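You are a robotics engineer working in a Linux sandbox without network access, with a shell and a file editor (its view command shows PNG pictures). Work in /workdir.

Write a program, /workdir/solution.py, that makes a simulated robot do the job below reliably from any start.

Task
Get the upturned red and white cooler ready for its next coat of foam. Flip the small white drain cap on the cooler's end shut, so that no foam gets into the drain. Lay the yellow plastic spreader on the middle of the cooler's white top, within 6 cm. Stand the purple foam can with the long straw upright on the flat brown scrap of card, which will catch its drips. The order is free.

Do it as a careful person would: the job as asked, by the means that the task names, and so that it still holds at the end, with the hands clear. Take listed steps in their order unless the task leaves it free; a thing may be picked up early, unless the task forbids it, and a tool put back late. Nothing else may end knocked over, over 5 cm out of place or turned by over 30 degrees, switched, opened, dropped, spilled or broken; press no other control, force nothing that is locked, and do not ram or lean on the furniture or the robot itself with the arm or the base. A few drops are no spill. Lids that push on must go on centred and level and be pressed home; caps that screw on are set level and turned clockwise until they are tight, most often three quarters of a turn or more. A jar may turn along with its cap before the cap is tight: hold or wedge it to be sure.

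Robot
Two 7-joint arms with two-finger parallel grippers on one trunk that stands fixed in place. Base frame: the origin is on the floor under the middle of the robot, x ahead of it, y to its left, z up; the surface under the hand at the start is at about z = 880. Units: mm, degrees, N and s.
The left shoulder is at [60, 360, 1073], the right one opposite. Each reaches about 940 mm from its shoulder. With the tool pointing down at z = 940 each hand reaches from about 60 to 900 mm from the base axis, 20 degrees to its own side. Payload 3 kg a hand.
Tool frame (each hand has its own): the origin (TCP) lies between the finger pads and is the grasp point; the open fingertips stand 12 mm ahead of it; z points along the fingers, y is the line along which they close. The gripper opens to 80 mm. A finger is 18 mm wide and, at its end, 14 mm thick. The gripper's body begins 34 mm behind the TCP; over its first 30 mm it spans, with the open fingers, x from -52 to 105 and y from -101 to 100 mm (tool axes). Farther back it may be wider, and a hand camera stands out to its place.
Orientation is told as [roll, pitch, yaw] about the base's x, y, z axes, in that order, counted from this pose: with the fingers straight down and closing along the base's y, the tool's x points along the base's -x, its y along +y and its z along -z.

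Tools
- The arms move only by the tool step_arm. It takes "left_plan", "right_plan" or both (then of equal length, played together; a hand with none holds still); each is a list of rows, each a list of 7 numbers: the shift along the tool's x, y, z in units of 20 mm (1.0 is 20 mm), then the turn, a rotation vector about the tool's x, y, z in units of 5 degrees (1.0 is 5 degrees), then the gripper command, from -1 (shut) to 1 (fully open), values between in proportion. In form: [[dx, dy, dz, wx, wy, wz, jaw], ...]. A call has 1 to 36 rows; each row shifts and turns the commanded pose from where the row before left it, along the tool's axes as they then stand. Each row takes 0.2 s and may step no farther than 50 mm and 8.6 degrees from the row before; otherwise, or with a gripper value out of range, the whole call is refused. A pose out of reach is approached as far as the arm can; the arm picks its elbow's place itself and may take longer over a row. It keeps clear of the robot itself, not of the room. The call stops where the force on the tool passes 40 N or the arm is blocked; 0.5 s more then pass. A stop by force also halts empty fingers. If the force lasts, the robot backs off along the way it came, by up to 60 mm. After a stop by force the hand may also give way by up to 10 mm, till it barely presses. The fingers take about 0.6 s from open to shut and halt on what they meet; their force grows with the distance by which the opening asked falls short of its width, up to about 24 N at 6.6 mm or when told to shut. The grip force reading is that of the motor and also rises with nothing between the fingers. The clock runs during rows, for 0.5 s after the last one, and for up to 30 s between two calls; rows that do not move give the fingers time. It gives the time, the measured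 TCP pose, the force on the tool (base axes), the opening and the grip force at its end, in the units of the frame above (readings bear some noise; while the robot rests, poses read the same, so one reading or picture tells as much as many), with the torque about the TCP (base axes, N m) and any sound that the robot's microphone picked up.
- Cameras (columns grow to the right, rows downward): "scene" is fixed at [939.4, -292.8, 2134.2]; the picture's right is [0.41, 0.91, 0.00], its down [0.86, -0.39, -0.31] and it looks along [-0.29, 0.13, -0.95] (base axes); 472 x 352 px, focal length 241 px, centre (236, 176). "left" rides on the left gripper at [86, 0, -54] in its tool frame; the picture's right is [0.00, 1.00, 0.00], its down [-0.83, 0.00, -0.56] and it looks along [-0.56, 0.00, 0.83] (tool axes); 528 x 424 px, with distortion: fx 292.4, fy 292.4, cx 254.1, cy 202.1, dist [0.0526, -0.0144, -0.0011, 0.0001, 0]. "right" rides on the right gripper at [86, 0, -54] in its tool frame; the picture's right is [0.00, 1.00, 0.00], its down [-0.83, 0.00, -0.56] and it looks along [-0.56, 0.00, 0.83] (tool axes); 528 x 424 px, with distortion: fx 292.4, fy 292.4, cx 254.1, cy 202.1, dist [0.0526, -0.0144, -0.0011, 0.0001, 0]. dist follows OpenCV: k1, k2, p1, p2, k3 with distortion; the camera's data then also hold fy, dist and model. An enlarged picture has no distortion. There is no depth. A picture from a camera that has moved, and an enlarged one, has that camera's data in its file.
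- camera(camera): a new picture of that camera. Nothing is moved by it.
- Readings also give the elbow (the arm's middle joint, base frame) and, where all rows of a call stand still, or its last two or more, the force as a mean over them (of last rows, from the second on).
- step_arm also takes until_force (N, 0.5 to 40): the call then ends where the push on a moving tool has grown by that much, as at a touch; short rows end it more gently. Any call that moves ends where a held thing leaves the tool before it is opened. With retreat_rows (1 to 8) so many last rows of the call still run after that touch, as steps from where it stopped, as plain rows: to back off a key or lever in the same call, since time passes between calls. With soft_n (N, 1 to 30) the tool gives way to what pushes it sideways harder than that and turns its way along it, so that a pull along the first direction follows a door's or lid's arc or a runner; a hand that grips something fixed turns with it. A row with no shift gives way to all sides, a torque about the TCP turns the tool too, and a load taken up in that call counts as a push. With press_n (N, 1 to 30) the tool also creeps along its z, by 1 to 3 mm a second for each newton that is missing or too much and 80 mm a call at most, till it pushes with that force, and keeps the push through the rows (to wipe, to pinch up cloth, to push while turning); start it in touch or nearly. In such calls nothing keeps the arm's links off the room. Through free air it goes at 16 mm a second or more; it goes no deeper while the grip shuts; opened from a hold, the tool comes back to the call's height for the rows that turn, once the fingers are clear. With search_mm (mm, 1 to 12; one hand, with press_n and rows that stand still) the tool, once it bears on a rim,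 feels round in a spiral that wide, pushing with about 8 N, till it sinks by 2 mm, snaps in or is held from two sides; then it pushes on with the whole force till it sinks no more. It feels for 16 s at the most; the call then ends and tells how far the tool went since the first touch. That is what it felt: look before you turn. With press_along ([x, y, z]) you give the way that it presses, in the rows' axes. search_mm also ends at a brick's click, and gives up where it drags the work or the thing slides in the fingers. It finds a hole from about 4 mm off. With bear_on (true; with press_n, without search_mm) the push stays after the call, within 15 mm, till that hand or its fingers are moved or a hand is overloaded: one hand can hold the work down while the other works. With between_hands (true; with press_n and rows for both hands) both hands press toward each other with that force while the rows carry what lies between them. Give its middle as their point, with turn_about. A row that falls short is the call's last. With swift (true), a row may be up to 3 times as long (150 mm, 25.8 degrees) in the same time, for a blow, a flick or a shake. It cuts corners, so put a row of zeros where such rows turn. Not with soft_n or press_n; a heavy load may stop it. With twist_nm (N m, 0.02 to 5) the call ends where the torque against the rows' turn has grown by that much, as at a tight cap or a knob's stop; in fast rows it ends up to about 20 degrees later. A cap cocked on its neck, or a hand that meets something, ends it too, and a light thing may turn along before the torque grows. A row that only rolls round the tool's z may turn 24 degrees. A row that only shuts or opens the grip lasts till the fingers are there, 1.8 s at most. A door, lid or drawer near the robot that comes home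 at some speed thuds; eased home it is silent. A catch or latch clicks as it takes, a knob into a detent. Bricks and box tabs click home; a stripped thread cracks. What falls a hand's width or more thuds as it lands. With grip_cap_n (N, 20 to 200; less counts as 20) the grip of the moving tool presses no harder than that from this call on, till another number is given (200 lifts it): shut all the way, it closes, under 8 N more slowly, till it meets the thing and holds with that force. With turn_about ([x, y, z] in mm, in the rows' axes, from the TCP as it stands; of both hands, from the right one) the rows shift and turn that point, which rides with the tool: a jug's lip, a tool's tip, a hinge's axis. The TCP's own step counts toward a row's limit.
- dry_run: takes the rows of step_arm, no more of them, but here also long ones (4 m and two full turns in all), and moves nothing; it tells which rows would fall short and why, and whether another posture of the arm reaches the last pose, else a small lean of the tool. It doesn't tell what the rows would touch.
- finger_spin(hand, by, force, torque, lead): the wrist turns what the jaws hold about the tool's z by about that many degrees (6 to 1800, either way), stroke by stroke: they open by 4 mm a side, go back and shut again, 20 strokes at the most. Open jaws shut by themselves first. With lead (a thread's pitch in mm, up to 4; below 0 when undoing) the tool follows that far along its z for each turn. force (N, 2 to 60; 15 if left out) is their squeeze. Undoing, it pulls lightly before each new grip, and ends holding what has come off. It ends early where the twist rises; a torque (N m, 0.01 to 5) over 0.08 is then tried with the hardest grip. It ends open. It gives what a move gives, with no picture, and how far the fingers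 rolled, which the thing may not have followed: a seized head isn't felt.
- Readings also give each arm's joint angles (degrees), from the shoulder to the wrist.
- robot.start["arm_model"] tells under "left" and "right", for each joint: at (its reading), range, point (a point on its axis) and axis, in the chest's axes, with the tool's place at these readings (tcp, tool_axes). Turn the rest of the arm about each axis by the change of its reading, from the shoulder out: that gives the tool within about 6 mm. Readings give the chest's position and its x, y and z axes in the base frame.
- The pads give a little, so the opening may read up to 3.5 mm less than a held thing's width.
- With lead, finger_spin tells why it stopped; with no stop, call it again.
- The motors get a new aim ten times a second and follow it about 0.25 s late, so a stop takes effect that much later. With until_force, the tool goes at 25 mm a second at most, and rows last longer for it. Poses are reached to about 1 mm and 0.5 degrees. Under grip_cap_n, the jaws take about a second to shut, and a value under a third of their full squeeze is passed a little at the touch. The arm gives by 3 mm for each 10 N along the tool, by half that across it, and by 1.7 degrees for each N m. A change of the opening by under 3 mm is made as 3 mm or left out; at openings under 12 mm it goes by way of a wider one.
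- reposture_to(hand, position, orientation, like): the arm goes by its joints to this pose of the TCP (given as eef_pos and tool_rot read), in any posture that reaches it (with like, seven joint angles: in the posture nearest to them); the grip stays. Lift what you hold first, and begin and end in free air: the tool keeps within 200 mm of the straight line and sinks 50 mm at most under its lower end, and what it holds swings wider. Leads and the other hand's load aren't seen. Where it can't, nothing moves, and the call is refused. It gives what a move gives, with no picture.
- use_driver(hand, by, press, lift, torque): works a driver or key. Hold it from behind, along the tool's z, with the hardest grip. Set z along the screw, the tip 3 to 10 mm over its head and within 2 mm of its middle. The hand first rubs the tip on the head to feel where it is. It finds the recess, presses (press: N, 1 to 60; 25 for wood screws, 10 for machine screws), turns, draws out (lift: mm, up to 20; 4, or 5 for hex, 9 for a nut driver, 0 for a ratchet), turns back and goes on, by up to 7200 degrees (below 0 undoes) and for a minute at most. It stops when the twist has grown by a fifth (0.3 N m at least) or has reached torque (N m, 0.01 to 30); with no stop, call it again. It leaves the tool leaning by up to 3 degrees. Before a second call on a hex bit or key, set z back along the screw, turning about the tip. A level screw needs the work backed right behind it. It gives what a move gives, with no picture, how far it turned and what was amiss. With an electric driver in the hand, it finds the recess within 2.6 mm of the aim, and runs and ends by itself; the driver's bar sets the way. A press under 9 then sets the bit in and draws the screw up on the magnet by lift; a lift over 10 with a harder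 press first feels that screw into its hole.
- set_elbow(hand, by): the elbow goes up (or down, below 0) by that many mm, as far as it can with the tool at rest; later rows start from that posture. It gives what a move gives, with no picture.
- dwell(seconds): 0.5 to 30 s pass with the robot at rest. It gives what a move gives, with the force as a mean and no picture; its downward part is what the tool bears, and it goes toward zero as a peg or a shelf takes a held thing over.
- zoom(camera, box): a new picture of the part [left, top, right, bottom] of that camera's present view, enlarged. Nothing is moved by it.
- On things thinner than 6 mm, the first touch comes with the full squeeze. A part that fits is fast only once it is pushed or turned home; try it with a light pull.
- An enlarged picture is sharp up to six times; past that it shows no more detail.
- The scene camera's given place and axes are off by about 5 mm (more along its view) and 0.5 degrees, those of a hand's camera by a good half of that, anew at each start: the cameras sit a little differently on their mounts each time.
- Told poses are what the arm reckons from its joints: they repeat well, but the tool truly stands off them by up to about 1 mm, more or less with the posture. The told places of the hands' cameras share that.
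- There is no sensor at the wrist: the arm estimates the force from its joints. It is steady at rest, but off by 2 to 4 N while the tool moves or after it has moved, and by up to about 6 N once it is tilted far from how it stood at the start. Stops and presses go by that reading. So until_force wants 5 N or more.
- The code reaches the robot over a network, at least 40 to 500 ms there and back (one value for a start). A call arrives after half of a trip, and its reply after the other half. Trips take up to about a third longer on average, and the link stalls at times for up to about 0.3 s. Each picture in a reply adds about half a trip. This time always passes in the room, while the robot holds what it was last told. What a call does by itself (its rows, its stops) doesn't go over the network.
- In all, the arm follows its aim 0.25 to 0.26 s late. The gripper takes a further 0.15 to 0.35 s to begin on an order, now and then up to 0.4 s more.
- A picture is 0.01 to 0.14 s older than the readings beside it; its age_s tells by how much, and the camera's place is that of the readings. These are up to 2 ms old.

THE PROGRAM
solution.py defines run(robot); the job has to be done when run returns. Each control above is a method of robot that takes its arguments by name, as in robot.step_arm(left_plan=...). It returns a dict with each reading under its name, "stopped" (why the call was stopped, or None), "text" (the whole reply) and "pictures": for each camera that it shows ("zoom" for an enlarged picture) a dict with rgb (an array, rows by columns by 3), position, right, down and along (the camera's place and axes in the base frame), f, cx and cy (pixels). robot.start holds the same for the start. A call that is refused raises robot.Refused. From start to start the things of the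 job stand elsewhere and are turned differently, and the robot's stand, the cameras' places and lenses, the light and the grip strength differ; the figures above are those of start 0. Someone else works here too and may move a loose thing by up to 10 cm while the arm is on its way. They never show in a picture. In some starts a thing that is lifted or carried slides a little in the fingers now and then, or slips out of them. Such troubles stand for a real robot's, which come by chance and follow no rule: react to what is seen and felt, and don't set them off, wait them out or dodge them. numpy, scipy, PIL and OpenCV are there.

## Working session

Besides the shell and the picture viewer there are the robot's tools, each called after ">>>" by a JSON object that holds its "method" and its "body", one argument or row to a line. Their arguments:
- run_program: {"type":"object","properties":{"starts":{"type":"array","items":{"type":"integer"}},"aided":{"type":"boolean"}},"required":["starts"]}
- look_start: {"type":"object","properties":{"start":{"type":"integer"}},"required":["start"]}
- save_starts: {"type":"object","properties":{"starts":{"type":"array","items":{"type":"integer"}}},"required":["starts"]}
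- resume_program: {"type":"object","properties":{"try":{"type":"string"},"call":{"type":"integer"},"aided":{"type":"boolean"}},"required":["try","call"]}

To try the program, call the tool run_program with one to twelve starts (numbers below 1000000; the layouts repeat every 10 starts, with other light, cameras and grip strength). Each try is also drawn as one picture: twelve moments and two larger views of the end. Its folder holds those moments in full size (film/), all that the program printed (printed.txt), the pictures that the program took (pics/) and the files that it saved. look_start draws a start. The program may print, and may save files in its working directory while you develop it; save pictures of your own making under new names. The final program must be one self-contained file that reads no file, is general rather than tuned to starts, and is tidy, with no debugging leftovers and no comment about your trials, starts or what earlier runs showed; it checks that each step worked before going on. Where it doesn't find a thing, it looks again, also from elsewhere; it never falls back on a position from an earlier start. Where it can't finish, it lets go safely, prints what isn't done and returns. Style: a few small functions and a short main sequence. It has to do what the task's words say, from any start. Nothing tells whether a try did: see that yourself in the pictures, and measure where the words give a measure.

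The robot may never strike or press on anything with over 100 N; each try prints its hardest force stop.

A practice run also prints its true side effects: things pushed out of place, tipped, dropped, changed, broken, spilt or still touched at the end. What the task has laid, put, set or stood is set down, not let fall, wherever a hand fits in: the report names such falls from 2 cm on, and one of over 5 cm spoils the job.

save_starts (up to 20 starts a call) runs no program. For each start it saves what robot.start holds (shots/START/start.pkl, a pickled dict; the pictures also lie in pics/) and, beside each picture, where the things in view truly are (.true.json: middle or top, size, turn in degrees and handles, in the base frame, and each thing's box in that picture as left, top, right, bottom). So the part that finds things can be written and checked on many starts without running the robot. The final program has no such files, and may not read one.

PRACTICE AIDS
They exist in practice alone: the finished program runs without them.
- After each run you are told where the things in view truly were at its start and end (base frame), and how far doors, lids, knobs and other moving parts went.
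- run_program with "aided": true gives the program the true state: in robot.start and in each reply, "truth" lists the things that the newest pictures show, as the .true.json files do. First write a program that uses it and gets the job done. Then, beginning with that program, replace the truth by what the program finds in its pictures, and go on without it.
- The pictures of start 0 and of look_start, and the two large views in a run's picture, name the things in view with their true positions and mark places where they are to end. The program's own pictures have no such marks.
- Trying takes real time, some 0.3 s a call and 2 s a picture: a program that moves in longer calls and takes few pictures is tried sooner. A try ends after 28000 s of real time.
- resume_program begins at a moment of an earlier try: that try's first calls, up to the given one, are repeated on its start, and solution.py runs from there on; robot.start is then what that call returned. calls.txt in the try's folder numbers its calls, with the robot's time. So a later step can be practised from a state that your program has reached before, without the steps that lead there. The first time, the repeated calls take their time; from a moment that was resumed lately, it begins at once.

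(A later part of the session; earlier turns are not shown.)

View /workdir/view/a.png

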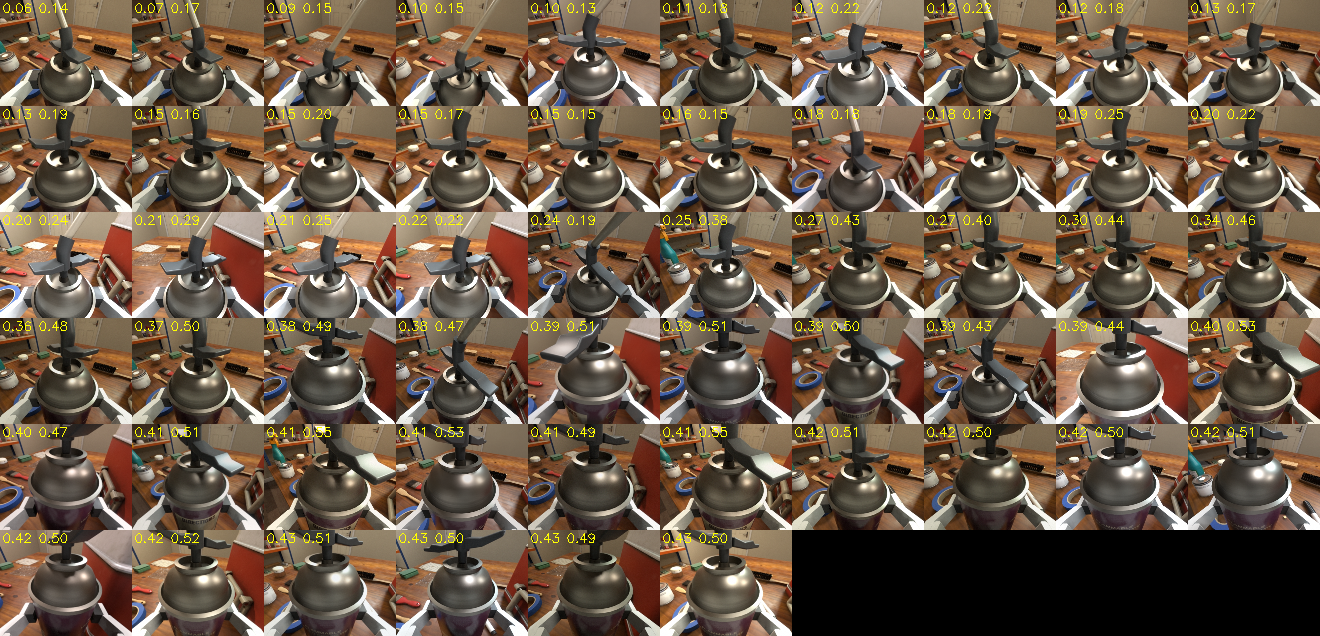

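```bash
cd /workdir && cat src/k_steps.py
```

```text
# ---------------------------------------------------------------- handling

def close_in(job, arm, route, options, spot):
    """Go along the first two legs of a route, looking after each move and following the thing if it has moved."""
    stage = 1
    for _ in range(8):
        legs = route(options)
        job.check(arm, legs[stage:])
        arm.move(legs[stage].poses[0], step=25)
        if not (spot(job, [arm]) or spot(job, job.arms)):
            raise Trouble("it is out of sight")
        legs = route(options)
        goal = legs[stage].poses[0]
        if np.linalg.norm((goal - arm.pose)[:3, 3]) < 6 and np.linalg.norm(twist(goal, arm.pose)) < 0.1:
            if stage == 2:
                return [leg.poses[0] for leg in legs[3:]]
            stage = 2
    raise Trouble("it keeps moving")


def touch_down(arm, pose):
    """Lower the hand till it, or what it holds, bears on something; that is expected at this pose's height."""
    for over, step in ((7, 2), (-8, 1), (-8, 1)):
        if arm.pose[2, 3] > pose[2, 3] + 3:
            arm.move(shift(z=pose[2, 3] + over - arm.pose[2, 3]) @ arm.pose, step=step, until_force=6)


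def carry_spreader(arm, goal):
    arm.move(goal, step=25)


def carry_can(arm, goal):
    """Carry the can in short moves; wherever it has slid down in the fingers, set it down and take it anew."""
    for pose in between(arm.pose, goal, 40, 12):
        low = shift(z=TABLE + CAN_GRIP_HEIGHT - pose[2, 3]) @ pose
        for _ in range(6):
            arm.move(pose, step=7)
            if find_can_slide(arm.view(), arm.pose) < 10:
                break
            touch_down(arm, low)
            arm.grip(80)
            arm.move(low, step=7)
            arm.grip(0)
        else:
            raise Trouble("it keeps sliding in the fingers")


def transfer(arm, width, carry_to, take, lifted, over, put):
    """Grip a thing of this width, carry it and set it down; where that is barred, it is put back."""
    def holds():
        return abs(arm.width - width) < 10

    arm.grip(0)
    try:
        for pose in (lifted, over):
            if not holds():
                raise Trouble("it isn't in the fingers")
            carry_to(arm, pose)
        touch_down(arm, put)
    except Trouble:
        if holds():
            carry_to(arm, lifted)
            touch_down(arm, take)
        raise
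    finally:
        arm.grip(80)


# ---------------------------------------------------------------- the three steps

def cap_is_shut(job):
    for _ in range(3):
        target, yaw = job.drain[:3, 3], job.cooler[2]
        views = [job.look_at(target, (yaw, elevation, 190), spread).view()
                 for elevation, spread in ((30, (20, 10, 20)), (82, (40, 6, 20)))]
        drain, angle, fit = find_drain(views, job.drain)
        if fit > 0.45:
            job.drain, job.cap_angle = drain, angle
            return angle < 6
        job.cooler = find_cooler([arm.view() for arm in job.arms] + views[:1], job.cooler)[0]
        job.drain = on_table(job.cooler) @ DRAIN
    raise Trouble("the drain wasn't found")


def shut_cap(job):
    """Sweep the cap round its hinge with the edge of the shut fingers."""
    arc = carry(turn("z", -np.linspace(135, 8, 68)), [(-7, -26, 0)])[:, 0]
    path = np.r_[[(-80, 42, 50), (-70, 42, 0), (-12, 42, 0)], arc, arc[-1] + [(5, 0, 0), (-60, 0, 0), (-60, 0, 50)]]

    def route(options, path=path[[0, 2, 20, 40, -4, -1]]):
        pitch, yaw = options.T
        hand = turn("z", job.cooler[2] + yaw) @ turn("y", -pitch) @ DOWN @ shift(9, 14, -12)
        return [Leg(shift(*place) @ hand, job.fixtures(drain=index == 0), 0 if index else 80)
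                for index, place in enumerate(carry(job.drain, path))]

    arm, options = job.begin(route, (56, 0), (12, 20))
    _, ready, beside, *sweep, pressed, clear, above = (leg.poses[0] for leg in route(options, path))
    arm.grip(0)
    try:
        arm.move(ready, beside, step=15)
        arm.move(sweep[0], step=2, until_force=18)
        arm.move(*sweep[1:], step=2.5, until_force=18)
        if "click" not in arm.reply["text"]:
            arm.move(pressed, step=0.5, until_force=7)
    finally:
        arm.move(clear, above, step=15)
        arm.grip(80)


def spreader_is_laid(job):
    if not spot_spreader(job):
        in_front = carry(on_table(job.cooler), [(-300, -40, 0)])[0]
        seek(job, spot_spreader, "spreader", in_front if job.spreader is None else job.spreader)
    return job.spreader_height > 0 and np.linalg.norm(job.spreader[:2] - job.cooler[:2]) < 45


def fingertips_down(tilt):
    """Hand poses, tilted in the plane of the fingers, whose fingertips just reach the origin's height."""
    return shift(z=12 * np.cos(np.radians(tilt)) + 9 * np.abs(np.sin(np.radians(tilt)))) @ DOWN @ turn("y", tilt)


def draw_out_spreader(job, distance):
    """Slide the spreader away from the cooler's wall under the shut fingertips."""
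    away = shift(*-distance * on_table(job.cooler)[:3, 0])

    def route(options):
        along, yaw, tilt = options.T
        place = on_table(job.spreader) @ shift(along, 0, 8) @ turn("z", job.cooler[2] - job.spreader[2] + yaw)
        press = place @ fingertips_down(tilt)
        path = (shift(z=380) @ press, shift(z=30) @ press, press, away @ press, shift(z=380) @ away @ press)
        return [Leg(poses, job.fixtures(), 0 if index else 80, lands=index > 0) for index, poses in enumerate(path)]

    arm, options = job.begin(route, (-15, 0, -10), (45, 40, 15))
    _, above, press, *_ = (leg.poses[0] for leg in route(options))
    arm.grip(0)
    try:
        arm.move(above, step=25)
        touch_down(arm, press)
        arm.move(away @ arm.pose, step=4, press_n=6)
    finally:
        arm.move(shift(z=TABLE + 390 - arm.pose[2, 3]) @ arm.pose)
        arm.grip(80)


def lay_spreader(job, halfway=False):
    """Take the spreader by the neck of its handle from above, and lay it on the middle of the cooler.

    Where no grip on the table reaches that far, it is laid on the near side of the top, to be taken anew.
    """
    def route(options):
        along, across, tilt, flip, yaw, short = options.T
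        hold = shift(along) @ turn("z", 180 * (flip > 0)) @ fingertips_down(tilt)
        take = shift(z=job.spreader_height) @ on_table(job.spreader) @ shift(y=across) @ hold
        in_view = take @ turn("y", -tilt.clip(0)) @ shift(z=-150) @ turn("y", tilt.clip(0))
        put = shift(job.cooler[0] - short, job.cooler[1], TABLE + COOLER_HEIGHT) @ turn("z", yaw) @ hold
        rise = COOLER_HEIGHT + 35 - job.spreader_height
        path = [(shift(z=max(rise + 30, 160)) @ take, 80), (in_view, 80), (shift(z=30) @ take, 80), (take, 80),
                (shift(z=rise) @ take, 30), (shift(z=30) @ put, 30), (put, 30), (put @ shift(z=-90), 80)]
        return [Leg(poses, job.fixtures(), width, lands=index > 0) for index, (poses, width) in enumerate(path)]

    try:
        arm, options = job.begin(route, (-5, 0, 8, 0, 0, 85 if halfway else 12), (6, 14, 35, 1, 180, 16))
    except Trouble:
        if halfway or job.spreader_height:
            raise
        gap = job.cooler_gap(np.array([(*job.spreader[:2], TABLE, 0)]))
        return draw_out_spreader(job, 120 - gap) if gap < 105 else lay_spreader(job, halfway=True)
    try:
        take, lifted, over, put, _ = close_in(job, arm, route, options, spot_spreader)
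        touch_down(arm, take)
        transfer(arm, 27, carry_spreader, take, lifted, over, put)
    finally:
        if arm.pose[2, 3] < TABLE + COOLER_HEIGHT:
            arm.move(shift(z=TABLE + 390 - arm.pose[2, 3]) @ arm.pose)
        else:
            arm.move(arm.pose @ shift(z=-90))


def can_is_on_card(job):
    seek_can(job)
    if not spot_card(job):
        seek(job, spot_card, "card", job.can if job.card is None else job.card)
    offset = np.linalg.inv(on_table(job.card)) @ on_table(job.can)
    return abs(offset[0, 3]) < 25 and abs(offset[1, 3]) < 14


def stand_can(job):
    """Take the can from the side with a level hand, and stand it on the middle of the card."""
    def route(options):
        azimuth, back, swing, along = options.T
        hold = turn("y", 90) @ turn("z", 180) @ shift(z=-5)
        take = shift(*job.can[:2], TABLE + CAN_GRIP_HEIGHT) @ turn("z", azimuth) @ hold
        on_card = on_table(job.card) @ shift(along, 0, CAN_GRIP_HEIGHT + 3)
        put = on_card @ turn("z", azimuth + swing - job.card[2]) @ hold
        load = placed(np.linalg.inv(take) @ on_table(job.can), CAN)
        whole, head, free = (job.fixtures(can=parts) for parts in (CAN, CAN_HEAD, CAN[:0]))
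        behind = shift(z=-back)
        return [Leg(shift(z=260) @ take @ behind @ turn("y", -30), whole), Leg(take @ behind, whole),
                Leg(take @ shift(z=-50), whole), Leg(take, head), Leg(shift(z=32) @ take, free, 66, load),
                Leg(shift(z=29) @ put, free, 66, load), Leg(put, free, 80, load),
                Leg(put @ behind, free), Leg(shift(z=260) @ put @ behind @ turn("y", -30), free)]

    arm, options = job.begin(route, (20, 115, 0, 0), (130, 35, 120, 10))
    spot_can(job, job.arms)
    try:
        take, lifted, over, put, *_ = close_in(job, arm, route, options, spot_can)
        arm.move(take, step=12)
        transfer(arm, 64, carry_can, take, lifted, over, put)
        job.can = np.r_[(put @ shift(z=5))[:2, 3], job.can[2] + options[0, 2]]
    finally:
        back = arm.pose @ shift(z=-options[0, 1])
        arm.move(back, step=15)
        arm.move(shift(z=260) @ back @ turn("y", -30))


# ---------------------------------------------------------------- the job

CAP_STEP = "shut the drain cap", cap_is_shut, shut_cap
SPREADER_STEP = "lay the spreader on the cooler", spreader_is_laid, lay_spreader
CAN_STEP = "stand the can on the card", can_is_on_card, stand_can


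def see_to(job, name, is_done, do):
    """Do a step till the pictures show that it is done; False if that never comes."""
    for attempts_left in range(10, -1, -1):
        try:
            if is_done(job):
                return True
            if attempts_left:
                do(job)
        except (Trouble, job.robot.Refused) as trouble:
            print(f"Trying to {name}: {trouble}")
    return False


def run(robot):
    job = Job(robot)
    try:
        see_cooler(job)
        if not see_to(job, "find the can", lambda job: job.can is not None, seek_can):
            raise Trouble("the hands can't keep clear of a can that wasn't found")
    except (Trouble, robot.Refused) as trouble:
        print(f"Nothing is done: {trouble}")
        return
    # The spreader lies loose while the can is moved, so it is checked once more at the end.
    done = {step[0]: see_to(job, *step) for step in (CAP_STEP, SPREADER_STEP, CAN_STEP, SPREADER_STEP)}
    undone = [name for name in done if not done[name]]
    print("Not done: " + "; ".join(undone) if undone else "All done.")
```

```bash
cd /workdir && cat src/a_head.py src/e_find.py && cat t42.py
```

```text
"""Shut the cooler's drain cap, lay the spreader on the cooler, stand the foam can on the card.

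Things are found by fitting their outlines to the pictures. Moves are chosen by following many
possible hand paths with a model of the arm and taking the one with the most room.
Lengths are in mm, angles in degrees, poses are 4 x 4 matrices in the base frame.
"""
from collections import namedtuple

import cv2
import numpy as np
from scipy.spatial.transform import Rotation

TABLE = 880.0


class Trouble(Exception):
    """A step can't go on as it was planned."""


# ---------------------------------------------------------------- finding things

def find_mount_error(view, tool):
    """How far a hand's camera sits off its told place (tool axes), from where it sees the fingers."""
    edges = finger_edges()

    def score(error, scale):
        return view.border(tool @ shift(*-error.T), edges, max(0.5, 1.5 * scale), [("light", 0.8)])
    error, fit = search(score, (0, 0, 0), (8, 8, 8), (1, 1, 1))
    return error if fit > 0.45 else np.zeros(3)


def find_cooler(views, near=None):
    """The cooler's (x, y, yaw) by its white top and red wall, and how well that fits."""
    coarse = 40 if near is None else 8

    def score(place, scale):
        poses, reach = on_table(place), max(3, coarse * scale)
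        fit = np.mean([view.edge(tone, poses, shape, reach, 0.5) for view in views for tone, shape in
                       (("grey", COOLER_TOP), ("grey", COOLER_RIM), ("red", COOLER_FOOT))], 0)
        return fit if near is None else fit - 1e-4 * np.abs((place - near) * (1, 1, 5)).sum(1)
    if near is None:
        return search(score, (750, -50, 0), (400, 440, 80), (40, 40, 8), rounds=12)
    return search(score, near, (24, 24, 3), (8, 8, 1.5))


def sketch_drain(view, drain, angle, centre):
    """A drawing of the drain with its cap at an angle, as the view would show it round a pixel."""
    image = np.zeros((161, 161), np.uint8)
    for plan, low, high, hinged, shades in DRAIN_PARTS:
        pose = drain @ turn("z", -angle * hinged) @ SPOUT
        ends = [np.c_[plan, np.full(len(plan), z)] for z in (low, high)]
        face = ends[int(carry(np.linalg.inv(pose), [view.eye])[0, 2] > high)]
        for points, shade in zip((np.concatenate(ends), face), shades):
            corners = np.transpose(view.pixels(pose, points)[:2]) - centre + 80
            cv2.fillConvexPoly(image, cv2.convexHull(np.int32(corners * 16)), shade, cv2.LINE_AA, 4)
    return cv2.GaussianBlur(np.float32(image), (0, 0), 0.7)


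def find_drain(views, near):
    """The drain's pose and the cap's angle, by the drawing whose edges match best, and how well they do."""
    angles, offsets = np.arange(0, 141, 4), combos(*[np.arange(-14, 14.1, 0.5)] * 2, (-2, -1, 0, 1, 2))
    fits = np.zeros((len(angles), len(offsets)))
    for view in views:
        pixels = np.transpose(view.pixels(near, offsets)[:2])
        centre = pixels[len(pixels) // 2]
        tones = [weight * cv2.getRectSubPix(view.tones[tone], (241, 241), centre.tolist())
                 for tone, weight in (("light", 1), ("red", 2), ("yellow", 3))]
        seen = edge_field(tones, 0.03)
        for row, angle in zip(fits, angles):
            drawn = edge_field([sketch_drain(view, near, angle, centre)], 4)
            match = cv2.matchTemplate(seen, drawn, cv2.TM_CCORR) / np.linalg.norm(drawn, axis=2).sum()
            row += cv2.remap(match, pixels[None] - centre + 40, None, cv2.INTER_LINEAR)[0] / len(views)
    angle, offset = np.unravel_index(fits.argmax(), fits.shape)
    return near @ shift(*offsets[offset]), angles[angle], fits.max()


def find_spreader(views, centre, span, height=0.0):
    """The (x, y, yaw) of the spreader lying at a height over the table, and how well it fits."""
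    body = np.array([(-60, 8, 6), (-40, 0, 6), (-15, 0, 6), (10, 0, 4), (40, 22, 2), (40, -22, 2), (65, 25, 2),
                     (65, -25, 2)])

    def score(place, scale):
        poses = shift(z=height) @ on_table(place)
        return np.max([view.edge("green", poses, SPREADER, max(1.5, 10 * scale), 0.4)
                       * (1 - view.share("green", poses, body, 0.4, 0.1))
                       * (1 - view.share("red", poses, body, 0.0, -0.1)) for view in views], 0)
    return search(score, (*centre[:2], 0), (*span, 180), (14, 14, 15), rounds=11)


def find_card(views, centre, span):
    """The card's (x, y, yaw): a plain rectangle that is lighter and less red than the wood round it."""
    body = np.c_[combos((-48, -24, 0, 24, 48), (-28, 0, 28)), np.full(15, 2.5)]

    def fit(view, poses, reach):
        edges = np.minimum(view.step("light", poses, CARD, reach, 0.12), -view.step("red", poses, CARD, reach, 0.06))
        red = np.ma.masked_invalid(view.sample("red", poses, body))
        plain = np.clip(1.5 - red.std(1).filled(1) / 0.04, 0, 1) * (np.abs(red.mean(1).filled(0) - 0.29) < 0.15)
        return np.nan_to_num(np.maximum(edges, 0) - 0.3).mean(1) * plain * np.minimum(red.count(1) / 6, 1)

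    def score(place, scale):
        return agreed([fit(view, on_table(place), max(3, 8 * scale)) for view in views])
    return search(score, (*centre[:2], 0), (*span, 90), (10, 10, 12), rounds=10)


def find_can(views, centre, span):
    """The standing can's (x, y) by its steel top, purple body, pale foot and flanks, and how well that fits."""
    rim, dome, arc = circle(34.5, 189.5), circle(27, 200, 12)[0], circle(CAN_RADIUS, 0)[0]
    arc = arc[arc[:, 0] > 12]
    up = np.tile((0, 0, 1.0), (len(arc), 1))
    body = np.concatenate([arc + up * z for z in (52, 100, 140, 178)])
    flanks = np.c_[np.zeros(16), combos((-1, 1), np.linspace(15, 180, 8))]

    def fit(view, place, reach):
        toward = view.eye[:2] - place
        poses = on_table(np.c_[place, np.degrees(np.arctan2(toward[:, 1], toward[:, 0]))])
        sine = CAN_RADIUS / max(60, np.linalg.norm(view.eye[:2] - centre[:2]))
        sides = flanks * (0, CAN_RADIUS / np.sqrt(1 - sine ** 2), 1), flanks * (0, 1, 0)
        parts = (-view.edge("red", poses, rim, reach, 0.2),
                 view.edge("red", poses, (arc + up * 187, up), 1.5 * reach, 0.25),
                 view.edge("red", poses, (arc + up * 43, -up), 2 * reach, 0.2),
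                 1.5 * view.border(poses, sides, reach), view.share("purple", poses, body, 0.15, 0.4))
        return np.mean(np.sqrt(np.maximum(parts, 0)), 0) ** 2 * view.share("red", poses, dome, 0.3, 0.2)

    def score(place, scale):
        return agreed([fit(view, place, max(2, 8 * scale)) for view in views])
    return search(score, centre[:2], span, (10, 10), rounds=11)


def find_can_slide(view, tool):
    """How far the can has slid down in the fingers, by its steel rim and the purple under it."""
    rim, arc = circle(34.5, 189.5, 40), circle(CAN_RADIUS, 186, 40)[0]
    arc = arc[arc[:, 0] > 20]
    slide, y, z = combos(np.arange(-6, 40), (-2, 0, 2), (2, 3.5, 5, 6.5, 8)).T
    poses = tool @ shift(-CAN_GRIP_HEIGHT - slide, y, z) @ turn("y", 90)
    fits = view.edge("red", poses, (arc, np.array((0, 0, 1))), 1.5, 0.25) - view.edge("red", poses, rim, 1.5, 0.2)
    return slide[fits.argmax()]


def find_straw(views, can):
    """The yaw toward which the can's straw leans, by its green tip, and how well that fits."""
    yaws = np.arange(-180.0, 180.0)
    poses = shift(*can[:2], TABLE) @ turn("z", yaws)
    tip = np.linspace(STRAW[-3], STRAW[-1], 5)[1:]
    fits = np.sum([view.share("green", poses, tip, 0.3, 0.6) * (1 - view.share("red", poses, tip, -0.1, 0.1))
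                   for view in views], 0)
    fits = np.mean([np.roll(fits, k) for k in range(-2, 3)], 0)
    return yaws[fits.argmax()], fits.max()


from lib import *
D=pickle.load(open('held.pkl','rb'))
rim, arc = circle(34.5, 189.5, 40), circle(CAN_RADIUS, 186, 40)[0]; arc = arc[arc[:, 0] > 20]
up=np.array((0,0,1))
slide, y, z = combos(np.arange(-5, 8), (-2, 0, 2), (2, 3.5, 5, 6.5, 8)).T
ims=[];rows=[]
for i,e in enumerate(D):
    v=View(e['pic'],e['mount']); poses=e['tool']@shift(-150-slide,y,z)@turn("y",90)
    a=v.edge("red",poses,(arc,up),1.5,0.25); b=-v.edge("red",poses,rim,1.5,0.2); c=-v.edge("light",poses,(arc,up),1.5,0.5)
    k=(a+b).argmax(); k2=(a+b+c).argmax()
    rows.append(((a+b).max()/2,(a+b+c).max()/3,i,e['run'],e['true']))
rows.sort()
sel=rows[:56]
print([ (round(float(r[0]),2),round(float(r[1]),2),r[4] and round(r[4])) for r in rows[:70]])
sheet([label(cv2.resize(np.asarray(D[r[2]]['pic']['rgb'],np.uint8)[...,::-1],(132,106)),f"{r[0]:.2f} {r[1]:.2f}") for r in sel],10,'view/a.png')
```

```bash
cd /workdir && cat src/b_geo.py src/c_shapes.py src/d_view.py src/f_room.py
```

```text
# ---------------------------------------------------------------- geometry

def shift(x=0.0, y=0.0, z=0.0):
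    """Poses that only shift; the arguments may be arrays."""
    offset = np.stack(np.broadcast_arrays(x, y, z), -1)
    pose = np.tile(np.eye(4), offset.shape[:-1] + (1, 1))
    pose[..., :3, 3] = offset
    return pose


def turn(axis, angle):
    """Poses that only turn about the axis 'x', 'y' or 'z'; the angle may be an array."""
    angle = np.radians(angle)
    i, j = {"x": (1, 2), "y": (2, 0), "z": (0, 1)}[axis]
    pose = shift(np.zeros(np.shape(angle)))
    pose[..., i, i] = pose[..., j, j] = np.cos(angle)
    pose[..., j, i], pose[..., i, j] = np.sin(angle), -np.sin(angle)
    return pose


def on_table(place):
    """Poses for rows of (x, y, yaw)."""
    place = np.asarray(place, float)
    return shift(place[..., 0], place[..., 1], TABLE) @ turn("z", place[..., 2])


def carry(pose, points):
    """Points given in a pose's frame, in the frame that the pose is given in."""
    return np.asarray(points, float) @ np.swapaxes(pose[..., :3, :3], -1, -2) + pose[..., None, :3, 3]


def twist(a, b):
    """The rotation vectors (radians, base axes) that turn poses a into poses b."""
    return Rotation.from_matrix(b[..., :3, :3] @ np.swapaxes(a[..., :3, :3], -1, -2)).as_rotvec()


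def combos(*choices):
    """Every combination of the choices, one per row."""
    return np.stack(np.meshgrid(*choices, indexing="ij"), -1).reshape(-1, len(choices)).astype(float)


def rounded(half_x, half_y, radius):
    """The corners of a rounded rectangle, counter-clockwise."""
    angle = np.radians(np.linspace(0, 90, 7) + np.arange(0, 360, 90)[:, None])
    centres = np.array([(1, 1), (-1, 1), (-1, -1), (1, -1)]) * (half_x - radius, half_y - radius)
    return (centres[:, None] + radius * np.stack([np.cos(angle), np.sin(angle)], -1)).reshape(-1, 2)


def outline(corners, z, count):
    """Evenly spread points on a flat counter-clockwise polygon, and the outward normals there."""
    ring = np.array([*corners, corners[0]], float)
    run = np.r_[0, np.cumsum(np.linalg.norm(np.diff(ring, axis=0), axis=1))]
    at = (np.arange(count) + 0.5) * run[-1] / count
    here, ahead = (np.array([np.interp(s, run, c) for c in ring.T]) for s in (at, at + 0.01))
    dx, dy = (ahead - here) / np.linalg.norm(ahead - here, axis=0)
    return np.c_[here.T, np.full(count, z)], np.c_[dy, -dx, np.zeros(count)]


# ---------------------------------------------------------------- the things, in their own frames

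# Cooler: x points away from the robot, y along the cooler toward its drain end, z up from the table.
COOLER_HEIGHT = 314.0
COOLER_TOP = outline(rounded(153, 263, 20), 311, 48)
COOLER_RIM = outline(rounded(170, 287, 28), 220, 48)
COOLER_FOOT = outline(rounded(168, 285, 28), 48, 48)
COOLER_BLOCKS = np.array([(166, 280, 314, 20), (173, 289, 232, 24),      # half sizes, height, corner radius
                          (85, 316, 135, 5), (181, 210, 70, 5)], float)
# Drain: origin on the cap's leaning hinge, x into the wall, z along the hinge; the shut cap points along -y.
DRAIN = shift(-183, 257.5, 250) @ turn("y", 14)
SPOUT = turn("y", -14 - 90) @ shift(y=-13)                               # z out of the level spout
DRAIN_PARTS = ((rounded(14, 14, 14), -21, -15, False, (90, 150)),        # plan, from z, to z, hinged, two shades
               (rounded(8.2, 8.2, 8.2), -15, -1, False, (210, 60)),
               (rounded(5.5, 5.5, 5.5), -1.1, -1, False, (250, 250)),
               (rounded(2.5, 2.3, 1) + (0, 12.3), -1.5, 3, True, (120, 230)),
               (rounded(4.5, 4, 1) - (0, 14), 2, 4, True, (100, 200)),
               (rounded(10.5, 10.5, 10.5), -0.7, 5, True, (160, 40)))
SPREADER_SIDE = np.array([(-76.5, 9), (-72, 13.5), (-60, 17.5), (-30, 15), (2, 12), (14, 15.5), (22, 29),
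                          (31, 34), (76.5, 38.5)])
SPREADER = outline(np.r_[SPREADER_SIDE * (1, -1), SPREADER_SIDE[::-1]], 3, 56)
CARD = outline([(60, -40), (60, 40), (-60, 40), (-60, -40)], 2.5, 40)
CAN_RADIUS, CAN_GRIP_HEIGHT = 33.0, 150.0
STRAW = np.linspace((0, 0, 250), (104, 0, 352), 9)                       # its last points are the green tip


def circle(radius, z, count=24):
    return outline(rounded(radius, radius, radius), z, count)


def finger_edges():
    """Edges of the open fingers that the hand's camera sees, in the tool frame."""
    edges = [((7, 41, 11.4), (7, 53, 11.4), (0, 0, 1)), ((7, 54.6, 10.4), (7, 55.2, -2.6), (0, 1, 0)),
             ((7, 49.8, 10.4), (7, 50.2, -2.6), (0, 1, 0)), ((7, 42, -3.7), (7, 49, -3.7), (0, 0, -1)),
             ((-11, 41.5, -3.6), (-11, 48, -3.6), (-1, 0, 0))]
    points = np.concatenate([np.linspace(a, b, 6) for a, b, _ in edges])
    normals = np.repeat([normal for *_, normal in edges], 6, 0)
    return np.r_[points, points * (1, -1, 1)], np.r_[normals, normals * (1, -1, 1)]


# ---------------------------------------------------------------- pictures

class View:
    """A picture without distortion, as logarithmic colour ratios; hidden pixels are NaN."""

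    def __init__(self, picture, mount_error=0.0):
        lens = np.array([[picture["f"], 0, picture["cx"] - 0.5],
                         [0, picture.get("fy", picture["f"]), picture["cy"] - 0.5], [0, 0, 1]])
        rgb = cv2.GaussianBlur(np.asarray(picture["rgb"], np.float32), (0, 0), 0.7)
        if "dist" in picture:
            rgb = cv2.undistort(rgb, lens, np.asarray(picture["dist"], float))
        self.eye = np.asarray(picture["position"], float) + mount_error
        self.focal = picture["f"]
        axes = np.array([picture["right"], picture["down"], picture["along"]], float)
        self.matrix = lens @ np.c_[axes, -axes @ self.eye]
        red, green, blue = np.moveaxis(np.log(rgb + 6), -1, 0)
        self.tones = {"red": red - green, "yellow": green - blue, "light": green,
                      "green": 2 * green - red - blue, "grey": np.minimum(blue - red, -0.2),
                      "purple": np.minimum(red - green, 0.3 + blue - green)}
        self.hidden = np.zeros(green.shape, np.uint8)

    def pixels(self, poses, points):
        """Columns, rows and depths of the points for each of the poses."""
        points = np.c_[points, np.ones(len(points))].T.astype(np.float32)
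        u, v, depth = np.moveaxis((self.matrix @ poses).astype(np.float32) @ points, -2, 0)
        scale = np.maximum(depth, 1e-3)
        return u / scale, v / scale, depth

    def hide(self, points):
        """Rule out the convex hull of some points, as far as they lie before the camera."""
        u, v, depth = self.pixels(np.eye(4), points)
        corners = np.c_[u, v][depth > 5]
        if len(corners) > 2:
            cv2.fillConvexPoly(self.hidden, cv2.convexHull(corners.astype(np.int32)), 1)

    def sample(self, tone, poses, points):
        u, v, depth = self.pixels(poses, points)
        image = np.where(self.hidden, np.float32("nan"), self.tones[tone])
        u = np.where(depth > 5, np.clip(u, -9, 9999), -9).astype(np.float32)
        return cv2.remap(image, u, np.clip(v, -9, 9999), cv2.INTER_LINEAR, borderValue=float("nan"))

    def step(self, tone, poses, shape, reach, full):
        """How much higher a tone is inside an outline than outside at each of its points, from -1 to 1."""
        points, normals = shape
        inside, outside = (self.sample(tone, poses, points + side * reach * normals) for side in (-1, 1))
        return np.clip((inside - outside) / full, -1, 1)

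    def edge(self, tone, poses, shape, reach, full):
        """The mean step along an outline; what is unseen counts as none."""
        return np.nan_to_num(self.step(tone, poses, shape, reach, full)).mean(-1)

    def border(self, poses, shape, reach, tones=(("red", 0.3), ("yellow", 0.3), ("light", 0.6))):
        """How much the tones differ across an outline, either way, from 0 to 1."""
        steps = [self.step(tone, poses, shape, reach, full) for tone, full in tones]
        return np.nan_to_num(np.abs(steps)).mean((0, -1))

    def share(self, tone, poses, points, low, high):
        """The share of the points at which a tone has risen from low to high."""
        return np.nan_to_num(np.clip((self.sample(tone, poses, points) - low) / (high - low), 0, 1)).mean(-1)


def edge_field(images, faint):
    """Which way the edges in some images run, whichever side is lighter; a faint edge counts half."""
    field = sum((cv2.Sobel(image, -1, 1, 0) + 1j * cv2.Sobel(image, -1, 0, 1)) ** 2 for image in images) / 64
    field /= np.abs(field) + faint ** 2
    return np.dstack([field.real, field.imag]).astype(np.float32)


def agreed(fits):
    """One fit from those in several views, of which some may not show the thing."""
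    return (np.max(fits, 0) + np.mean(fits, 0)) / 2


def search(score, centre, span, step, rounds=9):
    """The best parameters within centre +- span, and their score(parameters, scale): coarse to fine."""
    tries = combos(*(c + np.arange(-(s // d), s // d + 1) * d for c, s, d in zip(centre, span, step)))
    around = combos(*[(-1, 0, 1)] * len(step)) * step
    for scale in 0.7 ** np.arange(rounds):
        scores = np.concatenate([score(part, scale) for part in np.array_split(tries, 1 + len(tries) // 20000)])
        best = tries[np.argsort(-scores)[:max(3, int(40 * scale ** 2))]]
        tries = np.unique((best[:, None] + around * scale / 2).reshape(-1, len(step)), axis=0)
    return best[0], scores.max()


# ---------------------------------------------------------------- room to move

def block_gap(points, half_x, half_y, height, radius):
    """Distance from points to an upright block with rounded corners that stands on the origin."""
    x, y = np.abs(points[..., 0]) - half_x + radius, np.abs(points[..., 1]) - half_y + radius
    side = np.hypot(np.maximum(x, 0), np.maximum(y, 0)) + np.minimum(np.maximum(x, y), 0) - radius
    over = points[..., 2] - height
    return np.hypot(np.maximum(side, 0), np.maximum(over, 0)) + np.minimum(np.maximum(side, over), 0)


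def ball_gap(balls, others):
    """Least distance between two sets of balls (x, y, z, radius), for each row of the first."""
    a, b = balls[..., :3], others[..., :3]
    square = (a * a).sum(-1)[..., None] + (b * b).sum(-1)[..., None, :] - 2 * a @ np.swapaxes(b, -1, -2)
    return (np.sqrt(np.maximum(square, 0)) - balls[..., 3:] - others[..., None, :, 3]).min((-1, -2))


def placed(pose, balls):
    """Balls given in a pose's frame, in the frame that the pose is given in."""
    centres = carry(pose, balls[..., :3])
    return np.concatenate([centres, np.broadcast_to(balls[..., 3:], centres.shape[:-1] + (1,))], -1)


CAN_BODY = np.array([(0, 0, z, CAN_RADIUS) for z in np.linspace(33, 185, 7)])
CAN_HEAD = np.r_[[(-28, 0, 225, 11), (0, 0, 230, 16), (18, 0, 235, 11)], np.c_[STRAW, np.full(9, 9)]]
CAN = np.r_[CAN_BODY, CAN_HEAD]
SPOUT_BALLS = np.array([(8, -14, 0, 14)], float)
CAP_BALLS = np.array([(-3, -14, 0, 12), (-3, -28, 0, 7)], float)
MAST = np.array([(-167, 0, z, 70) for z in range(800, 1900, 70)], float)


class Room:
    """What is known of the things' places, as (x, y, yaw); None for what hasn't been found."""

    def __init__(self):
        self.cooler = self.drain = self.spreader = self.can = self.card = None
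        self.cap_angle, self.spreader_height = 132.0, 0.0

    def cooler_gap(self, balls):
        local = carry(np.linalg.inv(on_table(self.cooler)), balls[..., :3])
        return np.min([(block_gap(local, *block) - balls[..., 3]).min(-1) for block in COOLER_BLOCKS], 0)

    def clutter_gap(self, balls):
        """Room to the parts of the table where tall things may stand: all of it till the can is found."""
        x, y, z, radius = np.moveaxis(balls, -1, 0)
        gap = np.maximum(self.cooler[0] - 400 - x, z - TABLE - 340)
        if self.can is not None:
            right, left = self.cooler[1] - 420, max(self.can[1], self.cooler[1] + 400) + 300
            gap = np.maximum(gap, np.minimum(y - right, left - y))
        return (gap - radius).min(-1)

    def fixtures(self, drain=True, can=CAN):
        """Balls round the mast, the drain and the given parts of the can."""
        balls = [MAST]
        if drain:
            balls += [placed(self.drain, SPOUT_BALLS), placed(self.drain @ turn("z", -self.cap_angle), CAP_BALLS)]
        if self.can is not None:
            balls.append(placed(on_table(self.can), can))
        return np.concatenate(balls)
```

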